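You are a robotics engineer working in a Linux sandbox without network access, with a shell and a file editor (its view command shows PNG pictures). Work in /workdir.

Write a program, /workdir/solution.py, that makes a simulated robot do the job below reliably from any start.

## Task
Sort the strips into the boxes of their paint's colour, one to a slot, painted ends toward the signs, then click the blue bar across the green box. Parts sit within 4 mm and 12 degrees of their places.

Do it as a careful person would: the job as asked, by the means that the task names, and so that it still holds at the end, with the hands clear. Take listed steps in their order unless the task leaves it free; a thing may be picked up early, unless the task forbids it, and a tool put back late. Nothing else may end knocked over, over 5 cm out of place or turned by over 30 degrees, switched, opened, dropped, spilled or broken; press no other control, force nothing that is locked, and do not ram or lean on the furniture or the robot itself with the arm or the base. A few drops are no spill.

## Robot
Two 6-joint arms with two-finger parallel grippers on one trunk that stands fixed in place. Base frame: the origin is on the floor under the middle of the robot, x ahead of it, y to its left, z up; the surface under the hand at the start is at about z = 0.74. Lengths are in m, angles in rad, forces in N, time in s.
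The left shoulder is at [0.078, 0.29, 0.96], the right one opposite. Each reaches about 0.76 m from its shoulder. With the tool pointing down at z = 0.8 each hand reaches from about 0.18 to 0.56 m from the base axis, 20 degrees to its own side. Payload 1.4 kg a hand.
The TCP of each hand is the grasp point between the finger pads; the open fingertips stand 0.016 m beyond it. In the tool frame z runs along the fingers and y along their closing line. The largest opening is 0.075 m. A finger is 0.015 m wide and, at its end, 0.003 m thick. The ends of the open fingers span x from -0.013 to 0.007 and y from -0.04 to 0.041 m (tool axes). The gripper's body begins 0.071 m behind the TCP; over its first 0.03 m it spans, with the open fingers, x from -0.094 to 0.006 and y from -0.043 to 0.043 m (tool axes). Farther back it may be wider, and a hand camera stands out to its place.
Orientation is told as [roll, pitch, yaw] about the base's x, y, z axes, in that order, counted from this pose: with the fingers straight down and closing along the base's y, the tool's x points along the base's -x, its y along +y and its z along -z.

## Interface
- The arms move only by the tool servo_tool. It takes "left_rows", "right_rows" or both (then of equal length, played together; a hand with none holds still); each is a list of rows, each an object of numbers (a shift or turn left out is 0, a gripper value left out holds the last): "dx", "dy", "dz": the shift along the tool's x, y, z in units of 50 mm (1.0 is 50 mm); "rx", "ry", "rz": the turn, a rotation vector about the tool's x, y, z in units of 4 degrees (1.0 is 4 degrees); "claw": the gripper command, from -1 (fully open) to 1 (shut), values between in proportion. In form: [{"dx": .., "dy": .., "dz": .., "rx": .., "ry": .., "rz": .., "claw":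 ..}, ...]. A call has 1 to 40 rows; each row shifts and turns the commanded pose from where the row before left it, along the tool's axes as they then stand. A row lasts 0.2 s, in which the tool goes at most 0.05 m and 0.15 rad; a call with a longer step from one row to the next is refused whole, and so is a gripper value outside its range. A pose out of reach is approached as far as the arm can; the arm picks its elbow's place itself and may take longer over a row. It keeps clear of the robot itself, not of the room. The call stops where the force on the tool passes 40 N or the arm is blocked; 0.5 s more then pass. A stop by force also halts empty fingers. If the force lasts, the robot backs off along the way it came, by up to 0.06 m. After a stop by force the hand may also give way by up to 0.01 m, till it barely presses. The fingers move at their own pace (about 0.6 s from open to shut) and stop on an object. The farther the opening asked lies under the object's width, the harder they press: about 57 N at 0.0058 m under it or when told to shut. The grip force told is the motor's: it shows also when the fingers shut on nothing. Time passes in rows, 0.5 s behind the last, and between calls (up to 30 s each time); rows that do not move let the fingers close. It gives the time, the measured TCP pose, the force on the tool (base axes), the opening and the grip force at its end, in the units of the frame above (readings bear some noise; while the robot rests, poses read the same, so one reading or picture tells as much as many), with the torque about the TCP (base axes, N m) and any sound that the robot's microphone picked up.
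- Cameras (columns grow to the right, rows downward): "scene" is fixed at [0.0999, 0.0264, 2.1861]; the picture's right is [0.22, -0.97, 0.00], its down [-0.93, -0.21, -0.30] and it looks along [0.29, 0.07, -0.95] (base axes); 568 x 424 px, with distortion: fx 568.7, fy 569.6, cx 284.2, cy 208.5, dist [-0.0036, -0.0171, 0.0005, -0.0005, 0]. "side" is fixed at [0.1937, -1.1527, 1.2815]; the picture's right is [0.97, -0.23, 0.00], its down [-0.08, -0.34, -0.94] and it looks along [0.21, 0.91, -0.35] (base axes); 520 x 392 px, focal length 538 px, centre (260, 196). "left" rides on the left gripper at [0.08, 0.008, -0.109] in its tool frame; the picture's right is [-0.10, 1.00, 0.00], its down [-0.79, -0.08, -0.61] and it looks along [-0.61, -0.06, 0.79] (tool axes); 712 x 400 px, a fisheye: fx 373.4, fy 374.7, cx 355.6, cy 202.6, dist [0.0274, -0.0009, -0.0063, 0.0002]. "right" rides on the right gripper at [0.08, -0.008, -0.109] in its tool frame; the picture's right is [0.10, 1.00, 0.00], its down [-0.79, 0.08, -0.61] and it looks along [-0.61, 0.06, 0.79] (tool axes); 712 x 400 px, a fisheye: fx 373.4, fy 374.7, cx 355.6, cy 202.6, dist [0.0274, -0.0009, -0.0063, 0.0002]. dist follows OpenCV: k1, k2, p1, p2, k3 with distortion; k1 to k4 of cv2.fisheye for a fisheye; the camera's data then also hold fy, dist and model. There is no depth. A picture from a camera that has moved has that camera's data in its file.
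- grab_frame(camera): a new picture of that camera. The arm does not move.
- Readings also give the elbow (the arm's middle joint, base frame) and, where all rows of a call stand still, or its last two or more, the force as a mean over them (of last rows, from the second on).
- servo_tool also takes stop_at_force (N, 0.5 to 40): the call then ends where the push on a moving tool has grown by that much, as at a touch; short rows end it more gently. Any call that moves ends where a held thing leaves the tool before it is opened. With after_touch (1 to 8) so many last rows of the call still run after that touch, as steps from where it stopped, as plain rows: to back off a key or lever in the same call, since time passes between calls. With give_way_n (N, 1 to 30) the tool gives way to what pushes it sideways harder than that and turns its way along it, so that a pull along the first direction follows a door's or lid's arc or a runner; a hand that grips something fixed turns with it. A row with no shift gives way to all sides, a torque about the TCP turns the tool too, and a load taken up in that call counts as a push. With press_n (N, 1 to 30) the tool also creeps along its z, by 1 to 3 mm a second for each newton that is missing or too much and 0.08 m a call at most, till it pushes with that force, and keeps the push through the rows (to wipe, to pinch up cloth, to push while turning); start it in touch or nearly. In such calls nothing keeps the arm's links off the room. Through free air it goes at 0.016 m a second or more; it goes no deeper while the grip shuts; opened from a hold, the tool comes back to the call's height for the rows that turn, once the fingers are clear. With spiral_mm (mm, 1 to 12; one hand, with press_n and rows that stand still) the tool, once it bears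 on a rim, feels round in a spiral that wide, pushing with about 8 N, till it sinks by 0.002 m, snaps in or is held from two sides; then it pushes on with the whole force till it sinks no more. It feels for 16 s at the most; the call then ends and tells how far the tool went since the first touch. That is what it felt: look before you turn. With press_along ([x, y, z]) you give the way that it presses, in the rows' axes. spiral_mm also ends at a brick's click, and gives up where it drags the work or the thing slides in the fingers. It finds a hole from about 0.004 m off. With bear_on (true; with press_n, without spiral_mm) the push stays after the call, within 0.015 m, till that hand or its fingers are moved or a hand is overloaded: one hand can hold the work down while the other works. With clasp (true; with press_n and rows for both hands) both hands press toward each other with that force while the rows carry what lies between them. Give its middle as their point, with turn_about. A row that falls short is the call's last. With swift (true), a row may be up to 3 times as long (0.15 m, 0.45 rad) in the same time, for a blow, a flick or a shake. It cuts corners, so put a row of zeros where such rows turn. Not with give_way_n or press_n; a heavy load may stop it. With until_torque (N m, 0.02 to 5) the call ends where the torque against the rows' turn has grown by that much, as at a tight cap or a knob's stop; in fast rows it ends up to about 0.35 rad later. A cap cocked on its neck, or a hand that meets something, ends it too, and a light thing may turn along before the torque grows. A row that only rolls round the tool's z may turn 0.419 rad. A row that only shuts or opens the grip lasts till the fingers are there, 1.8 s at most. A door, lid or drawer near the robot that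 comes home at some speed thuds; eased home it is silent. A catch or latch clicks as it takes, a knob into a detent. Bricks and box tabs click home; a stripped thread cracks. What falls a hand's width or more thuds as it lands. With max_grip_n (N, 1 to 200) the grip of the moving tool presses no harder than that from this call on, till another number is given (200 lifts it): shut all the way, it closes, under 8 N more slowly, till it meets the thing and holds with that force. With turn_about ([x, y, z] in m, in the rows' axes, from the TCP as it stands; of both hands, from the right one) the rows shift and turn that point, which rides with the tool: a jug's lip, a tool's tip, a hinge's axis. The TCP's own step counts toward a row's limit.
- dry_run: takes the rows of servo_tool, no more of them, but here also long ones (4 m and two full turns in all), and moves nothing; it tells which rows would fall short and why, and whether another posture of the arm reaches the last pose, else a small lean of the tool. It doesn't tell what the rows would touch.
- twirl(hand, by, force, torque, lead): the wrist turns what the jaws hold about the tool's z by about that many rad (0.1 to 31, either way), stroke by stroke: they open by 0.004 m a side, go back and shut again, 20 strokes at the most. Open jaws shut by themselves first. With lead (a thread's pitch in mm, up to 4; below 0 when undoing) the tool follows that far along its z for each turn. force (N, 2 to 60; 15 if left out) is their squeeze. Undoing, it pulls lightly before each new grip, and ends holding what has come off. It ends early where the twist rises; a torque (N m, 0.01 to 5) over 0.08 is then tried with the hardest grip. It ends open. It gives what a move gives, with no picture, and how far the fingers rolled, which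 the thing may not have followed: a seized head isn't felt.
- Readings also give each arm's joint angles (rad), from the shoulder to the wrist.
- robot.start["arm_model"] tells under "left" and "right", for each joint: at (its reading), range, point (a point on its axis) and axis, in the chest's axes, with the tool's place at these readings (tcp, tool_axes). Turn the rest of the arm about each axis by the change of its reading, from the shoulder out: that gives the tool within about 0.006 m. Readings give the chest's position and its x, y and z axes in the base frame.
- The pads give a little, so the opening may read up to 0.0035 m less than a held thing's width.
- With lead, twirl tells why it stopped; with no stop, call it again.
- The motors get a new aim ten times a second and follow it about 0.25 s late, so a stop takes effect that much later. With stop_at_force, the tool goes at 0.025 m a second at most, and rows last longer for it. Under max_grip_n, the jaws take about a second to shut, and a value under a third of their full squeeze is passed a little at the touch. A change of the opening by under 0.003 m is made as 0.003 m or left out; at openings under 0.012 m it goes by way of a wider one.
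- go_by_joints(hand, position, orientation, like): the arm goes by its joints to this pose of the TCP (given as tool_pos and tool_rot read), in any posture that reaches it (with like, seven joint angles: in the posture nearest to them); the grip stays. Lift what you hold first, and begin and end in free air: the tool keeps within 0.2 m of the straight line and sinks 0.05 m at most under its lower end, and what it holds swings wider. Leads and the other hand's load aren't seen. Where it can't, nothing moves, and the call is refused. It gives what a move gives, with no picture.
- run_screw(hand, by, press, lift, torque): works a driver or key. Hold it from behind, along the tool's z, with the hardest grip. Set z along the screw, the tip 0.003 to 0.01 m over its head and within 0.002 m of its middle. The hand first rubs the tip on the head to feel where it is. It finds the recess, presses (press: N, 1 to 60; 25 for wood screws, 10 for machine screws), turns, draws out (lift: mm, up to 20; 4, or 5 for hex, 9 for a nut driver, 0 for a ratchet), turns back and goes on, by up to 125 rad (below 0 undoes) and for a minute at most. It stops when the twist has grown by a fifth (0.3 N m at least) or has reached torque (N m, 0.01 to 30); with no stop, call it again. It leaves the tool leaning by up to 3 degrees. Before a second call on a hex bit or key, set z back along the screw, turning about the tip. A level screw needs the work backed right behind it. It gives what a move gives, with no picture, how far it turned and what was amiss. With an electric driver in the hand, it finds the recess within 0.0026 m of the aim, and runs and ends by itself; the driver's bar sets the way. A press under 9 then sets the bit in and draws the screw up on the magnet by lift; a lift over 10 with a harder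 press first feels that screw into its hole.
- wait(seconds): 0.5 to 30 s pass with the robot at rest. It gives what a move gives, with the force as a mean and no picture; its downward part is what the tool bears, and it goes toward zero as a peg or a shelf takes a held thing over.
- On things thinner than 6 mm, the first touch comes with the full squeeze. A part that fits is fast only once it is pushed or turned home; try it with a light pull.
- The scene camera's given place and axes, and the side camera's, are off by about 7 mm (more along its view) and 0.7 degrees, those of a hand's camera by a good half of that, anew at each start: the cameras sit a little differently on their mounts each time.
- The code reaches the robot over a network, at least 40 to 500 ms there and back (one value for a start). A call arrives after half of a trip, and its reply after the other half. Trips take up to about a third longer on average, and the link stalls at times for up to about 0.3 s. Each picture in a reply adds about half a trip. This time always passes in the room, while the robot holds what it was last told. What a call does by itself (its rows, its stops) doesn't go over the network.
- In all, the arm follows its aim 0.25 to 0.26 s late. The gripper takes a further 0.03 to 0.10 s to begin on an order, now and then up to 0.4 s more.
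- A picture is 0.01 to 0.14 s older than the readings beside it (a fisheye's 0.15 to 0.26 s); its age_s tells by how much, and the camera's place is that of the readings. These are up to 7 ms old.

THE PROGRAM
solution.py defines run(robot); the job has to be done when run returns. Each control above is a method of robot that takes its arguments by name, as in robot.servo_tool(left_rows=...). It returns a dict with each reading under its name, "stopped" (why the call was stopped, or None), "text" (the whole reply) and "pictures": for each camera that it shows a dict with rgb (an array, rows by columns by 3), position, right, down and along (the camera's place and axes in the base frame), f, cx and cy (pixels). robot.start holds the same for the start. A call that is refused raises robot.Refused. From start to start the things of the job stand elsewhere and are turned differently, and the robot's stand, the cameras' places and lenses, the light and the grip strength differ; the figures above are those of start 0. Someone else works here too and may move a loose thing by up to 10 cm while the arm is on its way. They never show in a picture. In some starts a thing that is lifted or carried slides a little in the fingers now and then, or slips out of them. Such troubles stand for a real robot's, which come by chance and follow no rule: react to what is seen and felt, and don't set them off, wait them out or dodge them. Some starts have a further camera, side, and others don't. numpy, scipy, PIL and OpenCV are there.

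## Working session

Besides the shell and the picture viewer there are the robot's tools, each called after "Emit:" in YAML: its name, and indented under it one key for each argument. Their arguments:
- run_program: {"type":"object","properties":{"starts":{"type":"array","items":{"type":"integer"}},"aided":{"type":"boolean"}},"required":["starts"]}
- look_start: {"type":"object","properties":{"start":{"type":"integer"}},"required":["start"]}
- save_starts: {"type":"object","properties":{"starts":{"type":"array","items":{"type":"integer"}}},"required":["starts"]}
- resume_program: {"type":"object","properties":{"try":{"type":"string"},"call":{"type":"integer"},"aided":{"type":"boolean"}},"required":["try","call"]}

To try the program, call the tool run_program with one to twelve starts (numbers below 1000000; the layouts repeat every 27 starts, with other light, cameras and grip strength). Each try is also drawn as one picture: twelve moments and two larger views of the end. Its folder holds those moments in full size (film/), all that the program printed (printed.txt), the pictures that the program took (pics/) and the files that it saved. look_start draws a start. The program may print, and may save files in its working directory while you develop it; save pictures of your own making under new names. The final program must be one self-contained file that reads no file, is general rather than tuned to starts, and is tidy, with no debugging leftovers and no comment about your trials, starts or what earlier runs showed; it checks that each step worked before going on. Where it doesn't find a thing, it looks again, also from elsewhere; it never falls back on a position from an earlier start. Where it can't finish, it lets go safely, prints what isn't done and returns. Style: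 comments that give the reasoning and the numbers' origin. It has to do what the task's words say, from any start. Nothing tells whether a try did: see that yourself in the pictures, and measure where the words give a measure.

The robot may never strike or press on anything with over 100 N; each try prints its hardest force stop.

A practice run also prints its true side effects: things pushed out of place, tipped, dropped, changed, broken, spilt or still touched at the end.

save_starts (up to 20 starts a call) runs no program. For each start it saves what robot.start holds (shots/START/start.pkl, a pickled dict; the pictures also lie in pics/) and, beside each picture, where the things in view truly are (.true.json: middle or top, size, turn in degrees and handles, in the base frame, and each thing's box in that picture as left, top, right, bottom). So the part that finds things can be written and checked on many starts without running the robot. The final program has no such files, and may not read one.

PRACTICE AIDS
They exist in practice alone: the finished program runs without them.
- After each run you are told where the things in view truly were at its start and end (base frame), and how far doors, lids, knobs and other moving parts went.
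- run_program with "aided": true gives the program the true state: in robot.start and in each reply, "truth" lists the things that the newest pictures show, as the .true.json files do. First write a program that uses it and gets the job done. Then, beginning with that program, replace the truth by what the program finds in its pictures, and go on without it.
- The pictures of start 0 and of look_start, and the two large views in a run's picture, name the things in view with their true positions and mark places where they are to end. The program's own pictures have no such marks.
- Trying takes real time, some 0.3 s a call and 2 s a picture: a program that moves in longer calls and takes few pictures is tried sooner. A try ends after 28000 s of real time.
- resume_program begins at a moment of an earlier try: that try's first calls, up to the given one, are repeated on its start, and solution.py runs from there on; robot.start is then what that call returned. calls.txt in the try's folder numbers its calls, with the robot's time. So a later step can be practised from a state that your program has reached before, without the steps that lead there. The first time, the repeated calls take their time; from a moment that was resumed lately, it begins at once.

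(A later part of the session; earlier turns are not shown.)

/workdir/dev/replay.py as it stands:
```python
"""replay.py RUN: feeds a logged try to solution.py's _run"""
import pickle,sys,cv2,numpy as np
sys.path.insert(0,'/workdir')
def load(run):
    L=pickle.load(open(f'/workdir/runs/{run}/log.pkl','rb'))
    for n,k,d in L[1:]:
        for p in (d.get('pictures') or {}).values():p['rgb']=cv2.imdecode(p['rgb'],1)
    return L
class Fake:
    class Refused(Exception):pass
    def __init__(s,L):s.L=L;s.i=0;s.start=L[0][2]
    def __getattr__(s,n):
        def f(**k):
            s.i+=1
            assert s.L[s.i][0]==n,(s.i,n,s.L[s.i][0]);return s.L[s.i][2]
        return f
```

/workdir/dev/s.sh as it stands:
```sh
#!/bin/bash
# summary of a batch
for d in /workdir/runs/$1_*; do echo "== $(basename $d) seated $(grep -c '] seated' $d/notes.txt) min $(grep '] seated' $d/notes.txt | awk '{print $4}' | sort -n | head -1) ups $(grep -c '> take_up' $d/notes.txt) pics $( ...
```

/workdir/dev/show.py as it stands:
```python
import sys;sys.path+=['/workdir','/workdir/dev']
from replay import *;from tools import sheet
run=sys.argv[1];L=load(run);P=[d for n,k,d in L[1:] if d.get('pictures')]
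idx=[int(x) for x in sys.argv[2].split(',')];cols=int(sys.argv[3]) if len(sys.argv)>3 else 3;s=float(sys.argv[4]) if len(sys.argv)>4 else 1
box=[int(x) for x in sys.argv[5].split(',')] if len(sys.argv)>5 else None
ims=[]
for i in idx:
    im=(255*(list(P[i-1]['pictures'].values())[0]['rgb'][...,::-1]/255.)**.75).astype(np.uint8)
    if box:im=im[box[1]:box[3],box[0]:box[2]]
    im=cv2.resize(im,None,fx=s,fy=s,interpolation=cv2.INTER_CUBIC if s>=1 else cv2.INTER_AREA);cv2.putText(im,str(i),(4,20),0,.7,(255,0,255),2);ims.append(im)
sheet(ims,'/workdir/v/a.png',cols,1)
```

Emit:
run_program:
  starts: [567,568,569,570,571,572,573,574,575,576,577,578]

```text
start 567: the program ran to its end; ended at 1187 s after 706 calls; force stops 0; side effects: none; picture: runs/051_start567/film.png
truly, at the start (base frame, m): yellow-tipped strip middle [0.5, 0.486, 0.766], turned -108.0 degrees; green-tipped strip middle [0.493, 0.465, 0.766], turned -108.0 degrees; green-tipped strip middle [0.487, 0.444, 0.766], turned 72.0 degrees; yellow-tipped strip middle [0.48, 0.423, 0.766], turned -108.0 degrees; green-tipped strip middle [0.473, 0.402, 0.766], turned -108.0 degrees; yellow-tipped strip middle [0.466, 0.381, 0.766], turned 72.0 degrees; yellow-tipped strip middle [0.46, 0.36, 0.766], turned -108.0 degrees; green-tipped strip middle [0.453, 0.339, 0.766], turned -108.0 degrees; green-tipped strip middle [0.389, -0.206, 0.766], turned -96.0 degrees; red-tipped strip middle [0.386, -0.228, 0.766], turned 84.0 degrees; green-tipped strip middle [0.384, -0.25, 0.766], turned -96.0 degrees; green-tipped strip middle [0.382, -0.271, 0.766], turned -96.0 degrees; red-tipped strip middle [0.38, -0.293, 0.766], turned -96.0 degrees; red-tipped strip middle [0.378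, -0.315, 0.766], turned -96.0 degrees; green-tipped strip middle [0.376, -0.337, 0.766], turned 84.0 degrees; red-tipped strip middle [0.373, -0.359, 0.766], turned -96.0 degrees
truly, at the end (base frame, m): yellow-tipped strip middle [0.51, 0.236, 0.766], turned -90.0 degrees; green-tipped strip middle [0.511, 0.116, 0.766], turned -90.0 degrees; green-tipped strip middle [0.511, 0.051, 0.766], turned -90.0 degrees; yellow-tipped strip middle [0.51, 0.214, 0.766], turned -90.0 degrees; green-tipped strip middle [0.51, 0.095, 0.766], turned -90.0 degrees; yellow-tipped strip middle [0.511, 0.17, 0.766], turned -90.0 degrees; yellow-tipped strip middle [0.511, 0.192, 0.766], turned -90.0 degrees; green-tipped strip middle [0.51, 0.073, 0.766], turned -90.0 degrees; green-tipped strip middle [0.511, -0.037, 0.766], turned -90.0 degrees; red-tipped strip middle [0.51, -0.09, 0.766], turned -90.0 degrees; green-tipped strip middle [0.511, -0.015, 0.766], turned -90.0 degrees; green-tipped strip middle [0.51, 0.007, 0.766], turned -90.0 degrees; red-tipped strip middle [0.511, -0.156, 0.766], turned -90.0 degrees; red-tipped strip middle [0.511, -0.134, 0.766], turned -90.0 degrees; green-tipped strip middle [0.509, 0.029, 0.766], turned -90.0 degrees; red-tipped strip middle [0.511, -0.112, 0.766], turned -90.0 degrees
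Done: 16 strips are in their slots and the bar has clicked in.

start 568: the program ran to its end; ended at 1025 s after 757 calls; force stops 0; side effects: none; picture: runs/051_start568/film.png
truly, at the start (base frame, m): yellow-tipped strip middle [0.458, 0.58, 0.766], turned -66.0 degrees; green-tipped strip middle [0.467, 0.56, 0.766], turned -66.0 degrees; green-tipped strip middle [0.476, 0.539, 0.766], turned 114.0 degrees; yellow-tipped strip middle [0.485, 0.519, 0.766], turned -66.0 degrees; green-tipped strip middle [0.494, 0.499, 0.766], turned -66.0 degrees; yellow-tipped strip middle [0.503, 0.479, 0.766], turned 114.0 degrees; yellow-tipped strip middle [0.512, 0.459, 0.766], turned -66.0 degrees; green-tipped strip middle [0.521, 0.439, 0.766], turned -66.0 degrees; green-tipped strip middle [0.547, -0.145, 0.766], turned -81.0 degrees; red-tipped strip middle [0.55, -0.167, 0.766], turned 99.0 degrees; green-tipped strip middle [0.554, -0.188, 0.766], turned -81.0 degrees; green-tipped strip middle [0.557, -0.21, 0.766], turned -81.0 degrees; red-tipped strip middle [0.561, -0.232, 0.766], turned -81.0 degrees; red-tipped strip middle [0.565, -0.253, 0.766], turned -81.0 degrees; green-tipped strip middle [0.568, -0.275, 0.766], turned 99.0 degrees; red-tipped strip middle [0.572, -0.297, 0.766], turned -81.0 degrees
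truly, at the end (base frame, m): yellow-tipped strip middle [0.562, 0.336, 0.766], turned -90.0 degrees; green-tipped strip middle [0.562, 0.217, 0.766], turned -90.0 degrees; green-tipped strip middle [0.56, 0.15, 0.766], turned -90.0 degrees; yellow-tipped strip middle [0.562, 0.314, 0.766], turned -90.0 degrees; green-tipped strip middle [0.561, 0.195, 0.766], turned -90.0 degrees; yellow-tipped strip middle [0.561, 0.269, 0.766], turned -90.0 degrees; yellow-tipped strip middle [0.562, 0.292, 0.766], turned -90.0 degrees; green-tipped strip middle [0.561, 0.173, 0.766], turned -90.0 degrees; green-tipped strip middle [0.559, 0.062, 0.766], turned -90.0 degrees; red-tipped strip middle [0.559, 0.01, 0.766], turned -90.0 degrees; green-tipped strip middle [0.559, 0.085, 0.766], turned -90.0 degrees; green-tipped strip middle [0.559, 0.107, 0.766], turned -90.0 degrees; red-tipped strip middle [0.56, -0.056, 0.766], turned -90.0 degrees; red-tipped strip middle [0.559, -0.034, 0.766], turned -90.0 degrees; green-tipped strip middle [0.561, 0.129, 0.766], turned -90.0 degrees; red-tipped strip middle [0.561, -0.012, 0.766], turned -90.0 degrees
Done: 16 strips are in their slots and the bar has clicked in.

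start 569: the program ran to its end; ended at 884 s after 626 calls; force stops 0; side effects: none; picture: runs/051_start569/film.png
truly, at the start (base frame, m): yellow-tipped strip middle [0.394, 0.449, 0.766], turned -70.0 degrees; green-tipped strip middle [0.402, 0.428, 0.766], turned -70.0 degrees; green-tipped strip middle [0.409, 0.407, 0.766], turned 110.0 degrees; yellow-tipped strip middle [0.416, 0.387, 0.766], turned -70.0 degrees; green-tipped strip middle [0.424, 0.366, 0.766], turned -70.0 degrees; yellow-tipped strip middle [0.431, 0.345, 0.766], turned 110.0 degrees; yellow-tipped strip middle [0.439, 0.325, 0.766], turned -70.0 degrees; green-tipped strip middle [0.446, 0.304, 0.766], turned -70.0 degrees; green-tipped strip middle [0.488, -0.242, 0.766], turned -82.0 degrees; red-tipped strip middle [0.491, -0.263, 0.766], turned 98.0 degrees; green-tipped strip middle [0.494, -0.285, 0.766], turned -82.0 degrees; green-tipped strip middle [0.497, -0.307, 0.766], turned -82.0 degrees; red-tipped strip middle [0.5, -0.329, 0.766], turned -82.0 degrees; red-tipped strip middle [0.503, -0.35, 0.766], turned -82.0 degrees; green-tipped strip middle [0.506, -0.372, 0.766], turned 98.0 degrees; red-tipped strip middle [0.509, -0.394, 0.766], turned -82.0 degrees
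truly, at the end (base frame, m): yellow-tipped strip middle [0.511, 0.236, 0.766], turned -90.0 degrees; green-tipped strip middle [0.511, 0.117, 0.766], turned -90.0 degrees; green-tipped strip middle [0.511, 0.051, 0.766], turned -90.0 degrees; yellow-tipped strip middle [0.51, 0.214, 0.766], turned -90.0 degrees; green-tipped strip middle [0.511, 0.095, 0.766], turned -90.0 degrees; yellow-tipped strip middle [0.51, 0.17, 0.766], turned -90.0 degrees; yellow-tipped strip middle [0.511, 0.192, 0.766], turned -90.0 degrees; green-tipped strip middle [0.511, 0.073, 0.766], turned -90.0 degrees; green-tipped strip middle [0.51, -0.037, 0.766], turned -90.0 degrees; red-tipped strip middle [0.511, -0.09, 0.766], turned -90.0 degrees; green-tipped strip middle [0.51, -0.015, 0.766], turned -90.0 degrees; green-tipped strip middle [0.511, 0.007, 0.766], turned -90.0 degrees; red-tipped strip middle [0.511, -0.156, 0.766], turned -90.0 degrees; red-tipped strip middle [0.511, -0.134, 0.766], turned -90.0 degrees; green-tipped strip middle [0.511, 0.029, 0.766], turned -90.0 degrees; red-tipped strip middle [0.511, -0.112, 0.766], turned -90.0 degrees
Done: 16 strips are in their slots and the bar has clicked in.

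start 570: the program ran to its end; ended at 1019 s after 640 calls; force stops 0; side effects: none; picture: runs/051_start570/film.png
truly, at the start (base frame, m): yellow-tipped strip middle [0.533, 0.373, 0.766], turned -103.0 degrees; green-tipped strip middle [0.528, 0.351, 0.766], turned -103.0 degrees; green-tipped strip middle [0.523, 0.33, 0.766], turned 77.0 degrees; yellow-tipped strip middle [0.518, 0.308, 0.766], turned -103.0 degrees; green-tipped strip middle [0.513, 0.287, 0.766], turned -103.0 degrees; yellow-tipped strip middle [0.508, 0.265, 0.766], turned 77.0 degrees; yellow-tipped strip middle [0.503, 0.244, 0.766], turned -103.0 degrees; green-tipped strip middle [0.498, 0.223, 0.766], turned -103.0 degrees; green-tipped strip middle [0.491, -0.346, 0.766], turned -101.0 degrees; red-tipped strip middle [0.487, -0.368, 0.766], turned 79.0 degrees; green-tipped strip middle [0.483, -0.389, 0.766], turned -101.0 degrees; green-tipped strip middle [0.479, -0.411, 0.766], turned -101.0 degrees; red-tipped strip middle [0.474, -0.432, 0.766], turned -101.0 degrees; red-tipped strip middle [0.47, -0.454, 0.766], turned -101.0 degrees; green-tipped strip middle [0.466, -0.476, 0.766], turned 79.0 degrees; red-tipped strip middle [0.462, -0.497, 0.766], turned -101.0 degrees
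truly, at the end (base frame, m): yellow-tipped strip middle [0.51, 0.136, 0.766], turned -90.0 degrees; green-tipped strip middle [0.51, 0.017, 0.766], turned -90.0 degrees; green-tipped strip middle [0.51, -0.049, 0.766], turned -90.0 degrees; yellow-tipped strip middle [0.512, 0.114, 0.766], turned -90.0 degrees; green-tipped strip middle [0.509, -0.005, 0.766], turned -90.0 degrees; yellow-tipped strip middle [0.509, 0.07, 0.766], turned -90.0 degrees; yellow-tipped strip middle [0.509, 0.092, 0.766], turned -90.0 degrees; green-tipped strip middle [0.509, -0.027, 0.766], turned -90.0 degrees; green-tipped strip middle [0.509, -0.138, 0.766], turned -90.0 degrees; red-tipped strip middle [0.511, -0.19, 0.766], turned -90.0 degrees; green-tipped strip middle [0.511, -0.115, 0.766], turned -90.0 degrees; green-tipped strip middle [0.51, -0.093, 0.766], turned -90.0 degrees; red-tipped strip middle [0.511, -0.256, 0.766], turned -90.0 degrees; red-tipped strip middle [0.511, -0.234, 0.766], turned -90.0 degrees; green-tipped strip middle [0.509, -0.071, 0.766], turned -90.0 degrees; red-tipped strip middle [0.509, -0.212, 0.766], turned -90.0 degrees
Done: 16 strips are in their slots and the bar has clicked in.

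start 571: the program ran to its end; ended at 1048 s after 724 calls; force stops 1, the hardest at 40 N; side effects: none; picture: runs/051_start571/film.png
truly, at the start (base frame, m): yellow-tipped strip middle [0.502, 0.466, 0.766], turned -85.0 degrees; green-tipped strip middle [0.504, 0.444, 0.766], turned -85.0 degrees; green-tipped strip middle [0.505, 0.423, 0.766], turned 95.0 degrees; yellow-tipped strip middle [0.507, 0.401, 0.766], turned -85.0 degrees; green-tipped strip middle [0.509, 0.379, 0.766], turned -85.0 degrees; yellow-tipped strip middle [0.511, 0.357, 0.766], turned 95.0 degrees; yellow-tipped strip middle [0.513, 0.335, 0.766], turned -85.0 degrees; green-tipped strip middle [0.515, 0.313, 0.766], turned -85.0 degrees; green-tipped strip middle [0.431, -0.243, 0.766], turned -88.0 degrees; red-tipped strip middle [0.431, -0.265, 0.766], turned 92.0 degrees; green-tipped strip middle [0.432, -0.287, 0.766], turned -88.0 degrees; green-tipped strip middle [0.433, -0.309, 0.766], turned -88.0 degrees; red-tipped strip middle [0.434, -0.331, 0.766], turned -88.0 degrees; red-tipped strip middle [0.435, -0.353, 0.766], turned -88.0 degrees; green-tipped strip middle [0.436, -0.375, 0.766], turned 92.0 degrees; red-tipped strip middle [0.437, -0.397, 0.766], turned -88.0 degrees
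truly, at the end (base frame, m): yellow-tipped strip middle [0.512, 0.236, 0.766], turned -90.0 degrees; green-tipped strip middle [0.51, 0.116, 0.766], turned -90.0 degrees; green-tipped strip middle [0.509, 0.051, 0.766], turned -90.0 degrees; yellow-tipped strip middle [0.511, 0.214, 0.766], turned -90.0 degrees; green-tipped strip middle [0.51, 0.094, 0.766], turned -90.0 degrees; yellow-tipped strip middle [0.511, 0.17, 0.766], turned -90.0 degrees; yellow-tipped strip middle [0.511, 0.192, 0.766], turned -90.0 degrees; green-tipped strip middle [0.51, 0.073, 0.766], turned -90.0 degrees; green-tipped strip middle [0.509, -0.037, 0.766], turned -90.0 degrees; red-tipped strip middle [0.511, -0.09, 0.766], turned -90.0 degrees; green-tipped strip middle [0.509, -0.016, 0.766], turned -90.0 degrees; green-tipped strip middle [0.511, 0.007, 0.766], turned -90.0 degrees; red-tipped strip middle [0.511, -0.156, 0.766], turned -90.0 degrees; red-tipped strip middle [0.511, -0.134, 0.766], turned -90.0 degrees; green-tipped strip middle [0.511, 0.029, 0.766], turned -90.0 degrees; red-tipped strip middle [0.511, -0.112, 0.766], turned -90.0 degrees
Done: 16 strips are in their slots and the bar has clicked in.

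start 572: the program ran to its end; ended at 1135 s after 667 calls; force stops 0; side effects: none; picture: runs/051_start572/film.png
truly, at the start (base frame, m): yellow-tipped strip middle [0.423, 0.553, 0.766], turned -82.0 degrees; green-tipped strip middle [0.426, 0.531, 0.766], turned -82.0 degrees; green-tipped strip middle [0.429, 0.51, 0.766], turned 98.0 degrees; yellow-tipped strip middle [0.432, 0.488, 0.766], turned -82.0 degrees; green-tipped strip middle [0.435, 0.466, 0.766], turned -82.0 degrees; yellow-tipped strip middle [0.438, 0.444, 0.766], turned 98.0 degrees; yellow-tipped strip middle [0.441, 0.422, 0.766], turned -82.0 degrees; green-tipped strip middle [0.444, 0.401, 0.766], turned -82.0 degrees; green-tipped strip middle [0.479, -0.212, 0.766], turned -72.0 degrees; red-tipped strip middle [0.486, -0.233, 0.766], turned 108.0 degrees; green-tipped strip middle [0.493, -0.254, 0.766], turned -72.0 degrees; green-tipped strip middle [0.5, -0.275, 0.766], turned -72.0 degrees; red-tipped strip middle [0.506, -0.296, 0.766], turned -72.0 degrees; red-tipped strip middle [0.513, -0.317, 0.766], turned -72.0 degrees; green-tipped strip middle [0.52, -0.338, 0.766], turned 108.0 degrees; red-tipped strip middle [0.527, -0.359, 0.766], turned -72.0 degrees
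truly, at the end (base frame, m): yellow-tipped strip middle [0.509, 0.286, 0.766], turned -90.0 degrees; green-tipped strip middle [0.51, 0.167, 0.766], turned -90.0 degrees; green-tipped strip middle [0.511, 0.101, 0.766], turned -90.0 degrees; yellow-tipped strip middle [0.511, 0.264, 0.766], turned -90.0 degrees; green-tipped strip middle [0.511, 0.145, 0.766], turned -90.0 degrees; yellow-tipped strip middle [0.509, 0.22, 0.766], turned -90.0 degrees; yellow-tipped strip middle [0.509, 0.242, 0.766], turned -90.0 degrees; green-tipped strip middle [0.51, 0.123, 0.766], turned -90.0 degrees; green-tipped strip middle [0.509, 0.013, 0.766], turned -90.0 degrees; red-tipped strip middle [0.51, -0.04, 0.766], turned -90.0 degrees; green-tipped strip middle [0.509, 0.035, 0.766], turned -90.0 degrees; green-tipped strip middle [0.509, 0.057, 0.766], turned -90.0 degrees; red-tipped strip middle [0.51, -0.106, 0.766], turned -90.0 degrees; red-tipped strip middle [0.51, -0.084, 0.766], turned -90.0 degrees; green-tipped strip middle [0.509, 0.079, 0.766], turned -90.0 degrees; red-tipped strip middle [0.509, -0.062, 0.766], turned -90.0 degrees
Done: 16 strips are in their slots and the bar has clicked in.

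start 573: the program ran to its end; ended at 978 s after 674 calls; force stops 0; side effects: none; picture: runs/051_start573/film.png
truly, at the start (base frame, m): yellow-tipped strip middle [0.485, 0.429, 0.766], turned -97.0 degrees; green-tipped strip middle [0.482, 0.407, 0.766], turned -97.0 degrees; green-tipped strip middle [0.48, 0.385, 0.766], turned 83.0 degrees; yellow-tipped strip middle [0.477, 0.363, 0.766], turned -97.0 degrees; green-tipped strip middle [0.474, 0.342, 0.766], turned -97.0 degrees; yellow-tipped strip middle [0.472, 0.32, 0.766], turned 83.0 degrees; yellow-tipped strip middle [0.469, 0.298, 0.766], turned -97.0 degrees; green-tipped strip middle [0.466, 0.276, 0.766], turned -97.0 degrees; green-tipped strip middle [0.523, -0.297, 0.766], turned -104.0 degrees; red-tipped strip middle [0.517, -0.318, 0.766], turned 76.0 degrees; green-tipped strip middle [0.512, -0.34, 0.766], turned -104.0 degrees; green-tipped strip middle [0.507, -0.361, 0.766], turned -104.0 degrees; red-tipped strip middle [0.502, -0.383, 0.766], turned -104.0 degrees; red-tipped strip middle [0.497, -0.404, 0.766], turned -104.0 degrees; green-tipped strip middle [0.492, -0.425, 0.766], turned 76.0 degrees; red-tipped strip middle [0.487, -0.447, 0.766], turned -104.0 degrees
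truly, at the end (base frame, m): yellow-tipped strip middle [0.511, 0.186, 0.766], turned -90.0 degrees; green-tipped strip middle [0.511, 0.067, 0.766], turned -90.0 degrees; green-tipped strip middle [0.51, 0.001, 0.766], turned -90.0 degrees; yellow-tipped strip middle [0.509, 0.164, 0.766], turned -90.0 degrees; green-tipped strip middle [0.511, 0.045, 0.766], turned -90.0 degrees; yellow-tipped strip middle [0.509, 0.12, 0.766], turned -90.0 degrees; yellow-tipped strip middle [0.511, 0.142, 0.766], turned -90.0 degrees; green-tipped strip middle [0.509, 0.023, 0.766], turned -90.0 degrees; green-tipped strip middle [0.511, -0.087, 0.766], turned -90.0 degrees; red-tipped strip middle [0.511, -0.14, 0.766], turned -90.0 degrees; green-tipped strip middle [0.51, -0.065, 0.766], turned -90.0 degrees; green-tipped strip middle [0.511, -0.043, 0.766], turned -90.0 degrees; red-tipped strip middle [0.511, -0.206, 0.766], turned -90.0 degrees; red-tipped strip middle [0.51, -0.184, 0.766], turned -90.0 degrees; green-tipped strip middle [0.511, -0.021, 0.766], turned -90.0 degrees; red-tipped strip middle [0.511, -0.162, 0.766], turned -90.0 degrees
Done: 16 strips are in their slots and the bar has clicked in.

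start 574: the program ran to its end; ended at 883 s after 671 calls; force stops 0; side effects: none; picture: runs/051_start574/film.png
truly, at the start (base frame, m): yellow-tipped strip middle [0.535, 0.544, 0.766], turned -108.0 degrees; green-tipped strip middle [0.528, 0.523, 0.766], turned -108.0 degrees; green-tipped strip middle [0.521, 0.502, 0.766], turned 72.0 degrees; yellow-tipped strip middle [0.515, 0.481, 0.766], turned -108.0 degrees; green-tipped strip middle [0.508, 0.46, 0.766], turned -108.0 degrees; yellow-tipped strip middle [0.501, 0.44, 0.766], turned 72.0 degrees; yellow-tipped strip middle [0.494, 0.419, 0.766], turned -108.0 degrees; green-tipped strip middle [0.487, 0.398, 0.766], turned -108.0 degrees; green-tipped strip middle [0.493, -0.197, 0.766], turned -119.0 degrees; red-tipped strip middle [0.482, -0.217, 0.766], turned 61.0 degrees; green-tipped strip middle [0.471, -0.236, 0.766], turned -119.0 degrees; green-tipped strip middle [0.461, -0.255, 0.766], turned -119.0 degrees; red-tipped strip middle [0.45, -0.274, 0.766], turned -119.0 degrees; red-tipped strip middle [0.439, -0.293, 0.766], turned -119.0 degrees; green-tipped strip middle [0.428, -0.312, 0.766], turned 61.0 degrees; red-tipped strip middle [0.417, -0.331, 0.766], turned -119.0 degrees
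truly, at the end (base frame, m): yellow-tipped strip middle [0.51, 0.286, 0.766], turned -90.0 degrees; green-tipped strip middle [0.511, 0.167, 0.766], turned -90.0 degrees; green-tipped strip middle [0.509, 0.101, 0.766], turned -90.0 degrees; yellow-tipped strip middle [0.509, 0.264, 0.766], turned -90.0 degrees; green-tipped strip middle [0.509, 0.145, 0.766], turned -90.0 degrees; yellow-tipped strip middle [0.51, 0.219, 0.766], turned -90.0 degrees; yellow-tipped strip middle [0.51, 0.242, 0.766], turned -90.0 degrees; green-tipped strip middle [0.511, 0.123, 0.766], turned -90.0 degrees; green-tipped strip middle [0.509, 0.013, 0.766], turned -90.0 degrees; red-tipped strip middle [0.511, -0.04, 0.766], turned -90.0 degrees; green-tipped strip middle [0.51, 0.035, 0.766], turned -90.0 degrees; green-tipped strip middle [0.509, 0.057, 0.766], turned -90.0 degrees; red-tipped strip middle [0.511, -0.106, 0.766], turned -90.0 degrees; red-tipped strip middle [0.509, -0.084, 0.766], turned -90.0 degrees; green-tipped strip middle [0.51, 0.079, 0.766], turned -90.0 degrees; red-tipped strip middle [0.511, -0.062, 0.766], turned -90.0 degrees
Done: 16 strips are in their slots and the bar has clicked in.

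start 575: the program ran to its end; ended at 966 s after 664 calls; force stops 0; side effects: none; picture: runs/051_start575/film.png
truly, at the start (base frame, m): yellow-tipped strip middle [0.451, 0.595, 0.766], turned -74.0 degrees; green-tipped strip middle [0.457, 0.574, 0.766], turned -74.0 degrees; green-tipped strip middle [0.463, 0.553, 0.766], turned 106.0 degrees; yellow-tipped strip middle [0.469, 0.532, 0.766], turned -74.0 degrees; green-tipped strip middle [0.475, 0.511, 0.766], turned -74.0 degrees; yellow-tipped strip middle [0.481, 0.49, 0.766], turned 106.0 degrees; yellow-tipped strip middle [0.487, 0.468, 0.766], turned -74.0 degrees; green-tipped strip middle [0.493, 0.447, 0.766], turned -74.0 degrees; green-tipped strip middle [0.558, -0.152, 0.766], turned -90.0 degrees; red-tipped strip middle [0.558, -0.174, 0.766], turned 90.0 degrees; green-tipped strip middle [0.559, -0.196, 0.766], turned -90.0 degrees; green-tipped strip middle [0.559, -0.218, 0.766], turned -90.0 degrees; red-tipped strip middle [0.559, -0.24, 0.766], turned -90.0 degrees; red-tipped strip middle [0.559, -0.262, 0.766], turned -90.0 degrees; green-tipped strip middle [0.559, -0.284, 0.766], turned 90.0 degrees; red-tipped strip middle [0.559, -0.306, 0.766], turned -90.0 degrees
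truly, at the end (base frame, m): yellow-tipped strip middle [0.511, 0.336, 0.766], turned -90.0 degrees; green-tipped strip middle [0.511, 0.217, 0.766], turned -90.0 degrees; green-tipped strip middle [0.51, 0.151, 0.766], turned -90.0 degrees; yellow-tipped strip middle [0.512, 0.313, 0.766], turned -90.0 degrees; green-tipped strip middle [0.51, 0.195, 0.766], turned -90.0 degrees; yellow-tipped strip middle [0.509, 0.27, 0.766], turned -90.0 degrees; yellow-tipped strip middle [0.511, 0.292, 0.766], turned -90.0 degrees; green-tipped strip middle [0.512, 0.173, 0.766], turned -90.0 degrees; green-tipped strip middle [0.509, 0.063, 0.766], turned -90.0 degrees; red-tipped strip middle [0.511, 0.01, 0.766], turned -90.0 degrees; green-tipped strip middle [0.509, 0.085, 0.766], turned -90.0 degrees; green-tipped strip middle [0.509, 0.107, 0.766], turned -90.0 degrees; red-tipped strip middle [0.51, -0.056, 0.766], turned -90.0 degrees; red-tipped strip middle [0.51, -0.034, 0.766], turned -90.0 degrees; green-tipped strip middle [0.511, 0.129, 0.766], turned -90.0 degrees; red-tipped strip middle [0.51, -0.012, 0.766], turned -90.0 degrees
Done: 16 strips are in their slots and the bar has clicked in.

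start 576: the program ran to its end; ended at 1166 s after 722 calls; force stops 0; side effects: none; picture: runs/051_start576/film.png
truly, at the start (base frame, m): yellow-tipped strip middle [0.525, 0.527, 0.766], turned -109.0 degrees; green-tipped strip middle [0.518, 0.506, 0.766], turned -109.0 degrees; green-tipped strip middle [0.511, 0.486, 0.766], turned 71.0 degrees; yellow-tipped strip middle [0.504, 0.465, 0.766], turned -109.0 degrees; green-tipped strip middle [0.496, 0.444, 0.766], turned -109.0 degrees; yellow-tipped strip middle [0.489, 0.423, 0.766], turned 71.0 degrees; yellow-tipped strip middle [0.482, 0.402, 0.766], turned -109.0 degrees; green-tipped strip middle [0.475, 0.382, 0.766], turned -109.0 degrees; green-tipped strip middle [0.485, -0.224, 0.766], turned -67.0 degrees; red-tipped strip middle [0.493, -0.244, 0.766], turned 113.0 degrees; green-tipped strip middle [0.502, -0.264, 0.766], turned -67.0 degrees; green-tipped strip middle [0.511, -0.284, 0.766], turned -67.0 degrees; red-tipped strip middle [0.519, -0.305, 0.766], turned -67.0 degrees; red-tipped strip middle [0.528, -0.325, 0.766], turned -67.0 degrees; green-tipped strip middle [0.537, -0.345, 0.766], turned 113.0 degrees; red-tipped strip middle [0.545, -0.365, 0.766], turned -67.0 degrees
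truly, at the end (base frame, m): yellow-tipped strip middle [0.51, 0.286, 0.766], turned -90.0 degrees; green-tipped strip middle [0.51, 0.167, 0.766], turned -90.0 degrees; green-tipped strip middle [0.511, 0.101, 0.766], turned -90.0 degrees; yellow-tipped strip middle [0.51, 0.264, 0.766], turned -90.0 degrees; green-tipped strip middle [0.511, 0.145, 0.766], turned -90.0 degrees; yellow-tipped strip middle [0.51, 0.22, 0.766], turned -90.0 degrees; yellow-tipped strip middle [0.51, 0.242, 0.766], turned -90.0 degrees; green-tipped strip middle [0.511, 0.123, 0.766], turned -90.0 degrees; green-tipped strip middle [0.51, 0.013, 0.766], turned -90.0 degrees; red-tipped strip middle [0.511, -0.04, 0.766], turned -90.0 degrees; green-tipped strip middle [0.509, 0.035, 0.766], turned -90.0 degrees; green-tipped strip middle [0.509, 0.057, 0.766], turned -90.0 degrees; red-tipped strip middle [0.51, -0.106, 0.766], turned -90.0 degrees; red-tipped strip middle [0.511, -0.084, 0.766], turned -90.0 degrees; green-tipped strip middle [0.51, 0.079, 0.766], turned -90.0 degrees; red-tipped strip middle [0.51, -0.062, 0.766], turned -90.0 degrees
Done: 16 strips are in their slots and the bar has clicked in.

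start 577: the program ran to its end; ended at 1034 s after 618 calls; force stops 0; side effects: none; picture: runs/051_start577/film.png
truly, at the start (base frame, m): yellow-tipped strip middle [0.528, 0.414, 0.766], turned -79.0 degrees; green-tipped strip middle [0.532, 0.392, 0.766], turned -79.0 degrees; green-tipped strip middle [0.537, 0.371, 0.766], turned 101.0 degrees; yellow-tipped strip middle [0.541, 0.349, 0.766], turned -79.0 degrees; green-tipped strip middle [0.545, 0.327, 0.766], turned -79.0 degrees; yellow-tipped strip middle [0.549, 0.306, 0.766], turned 101.0 degrees; yellow-tipped strip middle [0.553, 0.284, 0.766], turned -79.0 degrees; green-tipped strip middle [0.557, 0.263, 0.766], turned -79.0 degrees; green-tipped strip middle [0.45, -0.247, 0.766], turned -104.0 degrees; red-tipped strip middle [0.445, -0.269, 0.766], turned 76.0 degrees; green-tipped strip middle [0.439, -0.29, 0.766], turned -104.0 degrees; green-tipped strip middle [0.434, -0.311, 0.766], turned -104.0 degrees; red-tipped strip middle [0.429, -0.333, 0.766], turned -104.0 degrees; red-tipped strip middle [0.424, -0.354, 0.766], turned -104.0 degrees; green-tipped strip middle [0.419, -0.375, 0.766], turned 76.0 degrees; red-tipped strip middle [0.414, -0.397, 0.766], turned -104.0 degrees
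truly, at the end (base frame, m): yellow-tipped strip middle [0.561, 0.185, 0.766], turned -90.0 degrees; green-tipped strip middle [0.56, 0.067, 0.766], turned -90.0 degrees; green-tipped strip middle [0.56, 0.001, 0.766], turned -90.0 degrees; yellow-tipped strip middle [0.561, 0.163, 0.766], turned -90.0 degrees; green-tipped strip middle [0.56, 0.045, 0.766], turned -90.0 degrees; yellow-tipped strip middle [0.559, 0.12, 0.766], turned -90.0 degrees; yellow-tipped strip middle [0.561, 0.142, 0.766], turned -90.0 degrees; green-tipped strip middle [0.56, 0.023, 0.766], turned -90.0 degrees; green-tipped strip middle [0.561, -0.087, 0.766], turned -90.0 degrees; red-tipped strip middle [0.559, -0.14, 0.766], turned -90.0 degrees; green-tipped strip middle [0.561, -0.065, 0.766], turned -90.0 degrees; green-tipped strip middle [0.561, -0.043, 0.766], turned -90.0 degrees; red-tipped strip middle [0.558, -0.206, 0.766], turned -90.0 degrees; red-tipped strip middle [0.561, -0.184, 0.766], turned -90.0 degrees; green-tipped strip middle [0.559, -0.021, 0.766], turned -90.0 degrees; red-tipped strip middle [0.559, -0.162, 0.766], turned -90.0 degrees
Done: 16 strips are in their slots and the bar has clicked in.

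start 578: the program ran to its end; ended at 598 s after 386 calls; force stops 1, the hardest at 40 N; side effects: none; picture: runs/051_start578/film.png
truly, at the start (base frame, m): yellow-tipped strip middle [0.378, 0.384, 0.766], turned -75.0 degrees; green-tipped strip middle [0.384, 0.362, 0.766], turned -75.0 degrees; green-tipped strip middle [0.389, 0.341, 0.766], turned 105.0 degrees; yellow-tipped strip middle [0.395, 0.32, 0.766], turned -75.0 degrees; green-tipped strip middle [0.401, 0.299, 0.766], turned -75.0 degrees; yellow-tipped strip middle [0.407, 0.277, 0.766], turned 105.0 degrees; yellow-tipped strip middle [0.412, 0.256, 0.766], turned -75.0 degrees; green-tipped strip middle [0.418, 0.235, 0.766], turned -75.0 degrees; green-tipped strip middle [0.448, -0.254, 0.766], turned -98.0 degrees; red-tipped strip middle [0.445, -0.276, 0.766], turned 82.0 degrees; green-tipped strip middle [0.442, -0.298, 0.766], turned -98.0 degrees; green-tipped strip middle [0.439, -0.32, 0.766], turned -98.0 degrees; red-tipped strip middle [0.436, -0.341, 0.766], turned -98.0 degrees; red-tipped strip middle [0.433, -0.363, 0.766], turned -98.0 degrees; green-tipped strip middle [0.43, -0.385, 0.766], turned 82.0 degrees; red-tipped strip middle [0.427, -0.407, 0.766], turned -98.0 degrees
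truly, at the end (base frame, m): yellow-tipped strip middle [0.511, 0.186, 0.766], turned -90.0 degrees; green-tipped strip middle [0.511, 0.067, 0.766], turned -90.0 degrees; green-tipped strip middle [0.257, 0.282, 0.741], turned -178.0 degrees; yellow-tipped strip middle [0.512, 0.164, 0.766], turned -90.0 degrees; green-tipped strip middle [0.509, 0.045, 0.766], turned -90.0 degrees; yellow-tipped strip middle [0.511, 0.12, 0.766], turned -90.0 degrees; yellow-tipped strip middle [0.511, 0.142, 0.766], turned -90.0 degrees; green-tipped strip middle [0.51, 0.023, 0.766], turned -90.0 degrees; green-tipped strip middle [0.448, -0.254, 0.766], turned -98.0 degrees; red-tipped strip middle [0.445, -0.276, 0.766], turned 82.0 degrees; green-tipped strip middle [0.442, -0.298, 0.766], turned -98.0 degrees; green-tipped strip middle [0.439, -0.32, 0.766], turned -98.0 degrees; red-tipped strip middle [0.436, -0.341, 0.766], turned -98.0 degrees; red-tipped strip middle [0.433, -0.363, 0.766], turned -98.0 degrees; green-tipped strip middle [0.43, -0.385, 0.766], turned 82.0 degrees; red-tipped strip middle [0.427, -0.407, 0.766], turned -98.0 degrees
Not done: sorting 9 of the 16 strips and clicking the bar in, because a green strip does not get into its slot (it is not found).
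```

```bash
cd /workdir; dev/s.sh 051 8; tail -60 runs/051_start578/notes.txt | tr -s ' ' | cut -c1-150
```

```text
== 051_start567 seated 16 min 0.96 ups 4 pics [183 1179] 1 snap
[159 932] STOP stopped in row 10 (left hand): the held thing left the tool; the commanded pose is now the measured one [
[159 932] TROUBLE play the left hand has lost what it held
== 051_start568 seated 16 min 0.93 ups 7 pics [198 1018] 1 snap
== 051_start569 seated 16 min 0.97 ups 5 pics [164 877] 1 snap
[74 373] TROUBLE see_held it has moved in the fingers
== 051_start570 seated 16 min 0.97 ups 6 pics [163 1010] 1 snap
[61 326] TROUBLE see_held it has moved in the fingers
[70 379] TROUBLE see_held it has moved in the fingers
[156 937] TROUBLE see_lying it is not where it was
== 051_start571 seated 16 min 0.96 ups 7 pics [189 1040] 1 snap
[154 748] STOP stopped in row 1 (right hand): the force on the tool passed its limit at 40 N (the readings are from afte
[154 748] TROUBLE play the right arm was stopped
[155 773] TROUBLE lengthwise a strip does not stand where it was
[172 880] TROUBLE see_lying it is not where it was
== 051_start572 seated 16 min 0.97 ups 4 pics [173 1127] 1 snap
[154 925] TROUBLE reach_for a thing lies out of reach
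[159 969] TROUBLE reach_for a thing lies out of reach
== 051_start573 seated 16 min 0.96 ups 6 pics [175 971] 1 snap
[101 490] TROUBLE see_held it has moved in the fingers
[129 657] TROUBLE see_held it has moved in the fingers
[168 906] STOP stopped in row 7 (left hand): the held thing left the tool; the commanded pose is now the measured one []
[168 906] TROUBLE play the left hand has lost what it held
== 051_start574 seated 16 min 0.95 ups 5 pics [178 876] 1 snap
[53 248] TROUBLE see_held it has moved in the fingers
== 051_start575 seated 16 min 0.96 ups 6 pics [167 959] 1 snap
[75 408] TROUBLE see_held it has moved in the fingers
== 051_start576 seated 16 min 0.99 ups 6 pics [192 1158] 1 snap
[118 664] TROUBLE see_held it has moved in the fingers
[126 720] TROUBLE see_held it has moved in the fingers
== 051_start577 seated 16 min 0.96 ups 4 pics [158 1025] 1 snap
== 051_start578 seated 7 min 0.99 ups 5 pics [117 593] 0 snap
[53 252] TROUBLE see_held it has moved in the fingers
[64 318] TROUBLE see_held it has moved in the fingers
[86 440] STOP stopped in row 1 (left hand): the force on the tool passed its limit at 40 N (the readings are from after 
[86 440] TROUBLE play the left arm was stopped
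[87 462] TROUBLE lengthwise a strip does not stand where it was
[92 485] TROUBLE find it is not found
[97 506] TROUBLE find it is not found
[102 528] TROUBLE find it is not found
[85 439] < press True [256.55 244.43 756.42] [ 2. -1.6 17. ]
[86 439] lengthwise 0.0 True
[86 439] end -1.0
[86 439] touched 1.0 [-0.13 0.48 -0.01 0.01 4.29 0.77] [254.63 276.21 745. ]
[86 439] end -0.0
[86 439] touched 1.0 [ 0.13 -0.01 -0.01 0.02 -0.69 0.08] [254.63 276.34 744.86]
[86 439] end -0.1
[86 439] touched 1.0 [ 0.09 0. -0.01 0.01 -0.05 -0.03] [254.63 276.33 744.88]
[86 439] end -0.1
[86 440] STOP stopped in row 1 (left hand): the force on the tool passed its limit at 40 N (the readings are from after the stop); the commanded pose 
[86 440] TROUBLE play the left arm was stopped
[86 442] > put_down left [-32.38 0. 12.42]
[86 442] < free_place [294.3 -16.05 746. ] -90.0
[86 453] < press True [289.99 18.6 758.68] [-3.1 2.9 11. ]
[86 458] > take_up [291.63 -13.13 746. ] left [-32.38 0. 12.42]
[87 462] fit:see 0.01 [-0. -2.07 0. 0. 0. 1.44] [289.56 -13.13 746. ]
[87 462] TROUBLE lengthwise a strip does not stand where it was
[88 468] fit:overviews 0.84 [ -4.65 -6.75 -12. -0.02 -0.05 9.91] [509.6 -22.89 734.1 ]
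[88 468] spot light [ 210. -555.] 92.0 0.04
[89 473] spot light [597. 222.] 146.0 0.03
[90 477] spot light [558. 252.] 136.0 0.04
[91 481] spot light [630. 201.] 152.0 0.05
[92 485] spot light [318. 210.] 18.0 0.04
[92 485] TROUBLE find it is not found
[93 490] fit:overviews 0.84 [ -4.65 -6.76 -12.01 -0.02 -0.05 9.91] [509.6 -22.9 734.09]
[93 490] spot light [240. 543.] 114.0 0.05
[94 495] spot light [573. 237.] 150.0 0.03
[95 499] spot light [558. 252.] 136.0 0.04
[96 502] spot light [624. 204.] 152.0 0.06
[97 506] spot light [216. 195.] 178.0 0.05
[97 506] TROUBLE find it is not found
[98 511] fit:overviews 0.84 [ -4.66 -6.76 -12.03 -0.02 -0.05 9.9 ] [509.6 -22.9 734.07]
[98 511] spot light [ 213. -552.] 88.0 0.05
[99 516] spot light [567. 243.] 142.0 0.04
[100 520] spot light [552. 258.] 136.0 0.04
[101 524] spot light [546. 258.] 136.0 0.06
[102 528] spot light [198. 171.] 18.0 0.04
[102 528] TROUBLE find it is not found
[103 533] fit:overviews 0.84 [ -4.65 -6.75 -11.99 -0.02 -0.05 9.9 ] [509.6 -22.9 734.11]
[103 533] spot light [ 210. -555.] 92.0 0.04
[104 537] spot light [573. 237.] 150.0 0.03
[105 542] spot light [552. 258.] 136.0 0.04
[106 545] spot light [525. 279.] 136.0 0.06
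[107 550] spot light [225. 192.] 178.0 0.04
[107 550] TROUBLE find it is not found
[108 555] fit:overviews 0.84 [ -4.64 -6.75 -11.98 -0.02 -0.05 9.9 ] [509.61 -22.9 734.12]
[108 555] spot light [ 210. -555.] 92.0 0.04
[109 559] spot light [630. 207.] 152.0 0.02
[110 564] spot light [552. 258.] 136.0 0.03
[111 567] spot light [588. 222.] 150.0 0.07
[112 571] spot light [309. 189.] 178.0 0.04
[112 571] TROUBLE find it is not found
[113 576] fit:overviews 0.84 [ -4.65 -6.75 -12.01 -0.02 -0.05 9.91] [509.61 -22.9 734.09]
[113 576] spot light [ 210. -555.] 92.0 0.04
[114 581] spot light [558. 249.] 144.0 0.05
[115 585] spot light [540. 261.] 142.0 0.01
[116 589] spot light [576. 228.] 140.0 0.06
[117 593] spot light [300. 192.] 2.0 0.04
[117 593] TROUBLE find it is not found
[117 593] TROUBLE sort_one a green strip does not get into its slot (it is not found)
```

```bash
cd /workdir && awk -F'[][ ]+' '$2>=79 && $2<=86' runs/051_start578/notes.txt | tr -s ' ' | cut -c1-130 | head -40; echo; awk -F'[][ ]+' '$2>=150 && $2<=158' runs/051_start571/notes.txt | grep -v 'touched\|end ' | tr -s ' ' | cut -c1-130 | head -40; python dev/show.py 051_start578 83,85,86,87,88,92 3 0.7
```

```text
[79 393] fit:see_boxes 0.9 [ 0.2 -0.05 0.44 1.69 1.32 -0.96] [514.3 -16.05 746.03]
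[79 393] seated 1.0
[79 393] > sort_one left 33.0
[80 398] fit:see_rack 0.93 [ 1.43 3.6 -0.35 8.83 -1.89 -0.7 ] [404.65 309.78 738.11]
[81 400] fit:see_rack 0.9 [-0.81 -0.46 -0.05 1.72 0.32 -2.89] [403.98 309.13 738.05]
[81 401] < take [31.86 -0.77 12.21]
[81 401] > put_down left [-32.38 0. 12.42]
[81 401] < free_place [254.3 283.95 746. ] 90.0
[81 414] < press True [255.36 315.89 755.65] [ 1.2 -2.2 14.6]
[81 419] > take_up [254.35 283.28 746. ] left [-32.38 0. 12.42]
[82 431] fit:see 0.98 [ 0. -1.11 -0. 0. -0. 4.83] [255.46 283.28 746. ]
[82 431] lengthwise -6.0 True
[82 431] fit:see 1.0 [-0.22 -0.07 -0.94 0.01 -3.96 0.31] [255.53 277.06 745.06]
[82 431] fit:see 1.0 [ 5.68 -0.06 -0.84 0.01 -3.1 0.27] [255.52 276.96 745.16]
[82 431] fit:see 1.0 [-6.12 -0.07 -1.05 0.01 -4.83 0.37] [255.54 277.16 744.95]
[82 431] fit:see 1.0 [ 8.8 0.06 0.91 0.01 1.94 -0.19] [255.41 274.08 746.91]
[83 433] fit:see 0.99 [ 0. 0.43 -0. 0. -0. -0.7 ] [255.1 277.06 746. ]
[83 433] lengthwise 0.0 True
[83 433] fit:see 0.99 [-0.26 -0.04 -0.65 0.01 2.7 -0.1 ] [255.14 276.81 745.35]
[83 433] fit:see 0.99 [ 5.65 -0.04 -0.57 0.01 3.29 -0.15] [255.13 276.71 745.43]
[83 433] fit:see 0.99 [-6.13 -0.05 -0.74 0.01 1.9 -0.05] [255.15 276.93 745.26]
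[83 433] fit:see 0.87 [ 4.89 0.18 2.82 0.01 13.12 -0.32] [254.92 269.95 748.82]
[84 434] fit:see 1.0 [-0. 0.62 -0. 0. -0. 0.93] [254.52 276.81 746. ]
[84 434] lengthwise 0.0 True
[84 434] fit:see 1.0 [ 1.68 -0.13 -2.1 0. -10.08 0.43] [254.65 278.49 743.9 ]
[84 434] fit:see 1.0 [ 7.63 -0.13 -2.05 0. -9.9 0.4 ] [254.65 278.44 743.95]
[84 434] fit:see 1.0 [ -4.14 -0.14 -2.25 0. -11.2 0.51] [254.66 278.66 743.75]
[84 434] fit:see 0.9 [ 1.84 0.24 3.98 0. 7.9 -0.67] [254.29 266.65 749.98]
[85 436] fit:see 1.0 [-0. -0.32 -0. 0. -0. -2.42] [254.97 278.49 746. ]
[85 436] lengthwise -3.0 True
[85 436] fit:see 1.0 [ 2.01 -0.14 -1.89 0.01 -8.01 0.68] [255.11 277.5 744.11]
[85 436] fit:see 1.0 [ 7.86 -0.14 -1.78 0.01 -6.93 0.62] [255.1 277.35 744.22]
[85 436] fit:see 1.0 [-4.09 -0.14 -1.83 0.01 -7.15 0.6 ] [255.11 277.4 744.17]
[85 436] fit:see 0.9 [ 2.49 0.28 3.6 0.01 7.63 -0.53] [254.68 265.98 749.6 ]
[85 439] < press True [256.55 244.43 756.42] [ 2. -1.6 17. ]
[86 439] lengthwise 0.0 True
[86 439] end -1.0
[86 439] touched 1.0 [-0.13 0.48 -0.01 0.01 4.29 0.77] [254.63 276.21 745. ]
[86 439] end -0.0
[86 439] touched 1.0 [ 0.13 -0.01 -0.01 0.02 -0.69 0.08] [254.63 276.34 744.86]

[150 735] fit:see 1.0 [ 0. -1.17 0. 0. -0. 0.7 ] [ 275.43 -220.09 746. ]
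[150 735] lengthwise 0.0 True
[150 735] fit:see 1.0 [ 2.38 0.12 -2.29 -0. -7. -0.25] [ 276.17 -222.35 743.71]
[150 735] fit:see 1.0 [ 8.24 0.11 -2.17 -0. -5.82 -0.2 ] [ 276.13 -222.22 743.83]
[150 735] fit:see 1.0 [-3.6 0.12 -2.33 -0.01 -7.08 -0.24] [ 276.18 -222.38 743.67]
[150 735] fit:see 0.93 [ 8.85 -0.06 1.05 -0. 2.65 0.16] [ 274.54 -217.07 747.05]
[151 737] fit:see 0.98 [-0. 0.81 -0. -0. -0. 2.53] [ 276.96 -222.14 746. ]
[151 737] lengthwise -5.0 True
[151 737] fit:see 1.0 [ 4.47 0.24 -2.74 -0.01 -3.77 -0.02] [ 277.04 -221.57 743.26]
[151 737] fit:see 1.0 [10.63 0.25 -2.83 -0.01 -5.36 -0.14] [ 277.09 -221.72 743.17]
[151 737] fit:see 1.0 [-1.05 0.27 -3.11 -0.01 -7.3 -0.29] [ 277.2 -222.02 742.89]
[151 737] fit:see 0.89 [ 4.82 -0.27 3.02 -0.02 11.81 1.23] [ 273.45 -210.47 749.02]
[152 740] fit:see 0.98 [ 0. -0.55 -0. -0. -0. -3.39] [ 276.51 -221.71 746. ]
[152 740] lengthwise -4.0 True
[152 740] fit:see 1.0 [ 2.51 0.1 -1.18 -0.02 8.19 0.57] [ 276.22 -220.25 744.82]
[152 740] fit:see 1.0 [ 8.45 0.1 -1.15 -0.01 8.55 0.6 ] [ 276.2 -220.2 744.85]
[152 740] fit:see 1.0 [-3.3 0.12 -1.34 -0.01 7.01 0.49] [ 276.28 -220.42 744.66]
[152 740] fit:see 0.88 [ 3.15 -0.37 4.32 -0.02 23.52 1.51] [ 272.77 -209.42 750.32]
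[153 742] fit:see 1.0 [-0. 0.02 -0. -0. -0. 0.62] [ 276.23 -220.24 746. ]
[153 742] lengthwise -3.0 True
[153 742] fit:see 1.0 [ 5.13 0.22 -2.93 -0.01 -4.08 -0.23] [ 277. -222.24 743.07]
[153 742] fit:see 1.0 [10.98 0.21 -2.81 -0.01 -3.12 -0.19] [ 276.96 -222.09 743.19]
[153 742] fit:see 1.0 [-0.72 0.23 -3.05 -0.01 -5.05 -0.33] [ 277.05 -222.38 742.95]
[153 742] fit:see 0.91 [ 5.34 -0.21 2.84 -0.02 9.87 0.66] [ 273.48 -210.99 748.84]
[153 747] < press True [ 268.05 -188.31 755.87] [-0.4 -0.2 9. ]
[154 747] lengthwise -3.0 True
[154 748] STOP stopped in row 1 (right hand): the force on the tool passed its limit at 40 N (the readings are from after the stop
[154 748] TROUBLE play the right arm was stopped
[154 751] > put_down right [-32.38 0. 12.42]
[154 751] < free_place [299.47 41.03 746. ] 90.0
[154 764] < press True [296.86 5.66 757.12] [-2.1 -1. 10.6]
[154 768] > take_up [296.82 38.24 746. ] right [-32.38 0. 12.42]
[155 773] fit:see 0.01 [ 0.02 -12.97 0. 0. 0. -50.15] [309.79 38.27 746. ]
[155 773] TROUBLE lengthwise a strip does not stand where it was
[156 780] fit:overviews 0.74 [ 11.86 -20.49 -4.41 -0.01 0. 9.09] [530.47 18.39 741.07]
[156 780] spot light [ 282. -222.] 106.0 0.53
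[156 780] > take_up [ 282. -222. 746.] right [-32.38 0. 12.42]
[157 788] fit:see 1.0 [ 0. -2.93 0. 0. 0. -4.42] [ 284.81 -221.19 746. ]
[157 788] lengthwise 0.0 False
[157 788] fit:see 1.0 [ 3.88 0.07 2.1 -0.02 -11.94 0.17] [ 285.93 -224.91 748.1 ]
```

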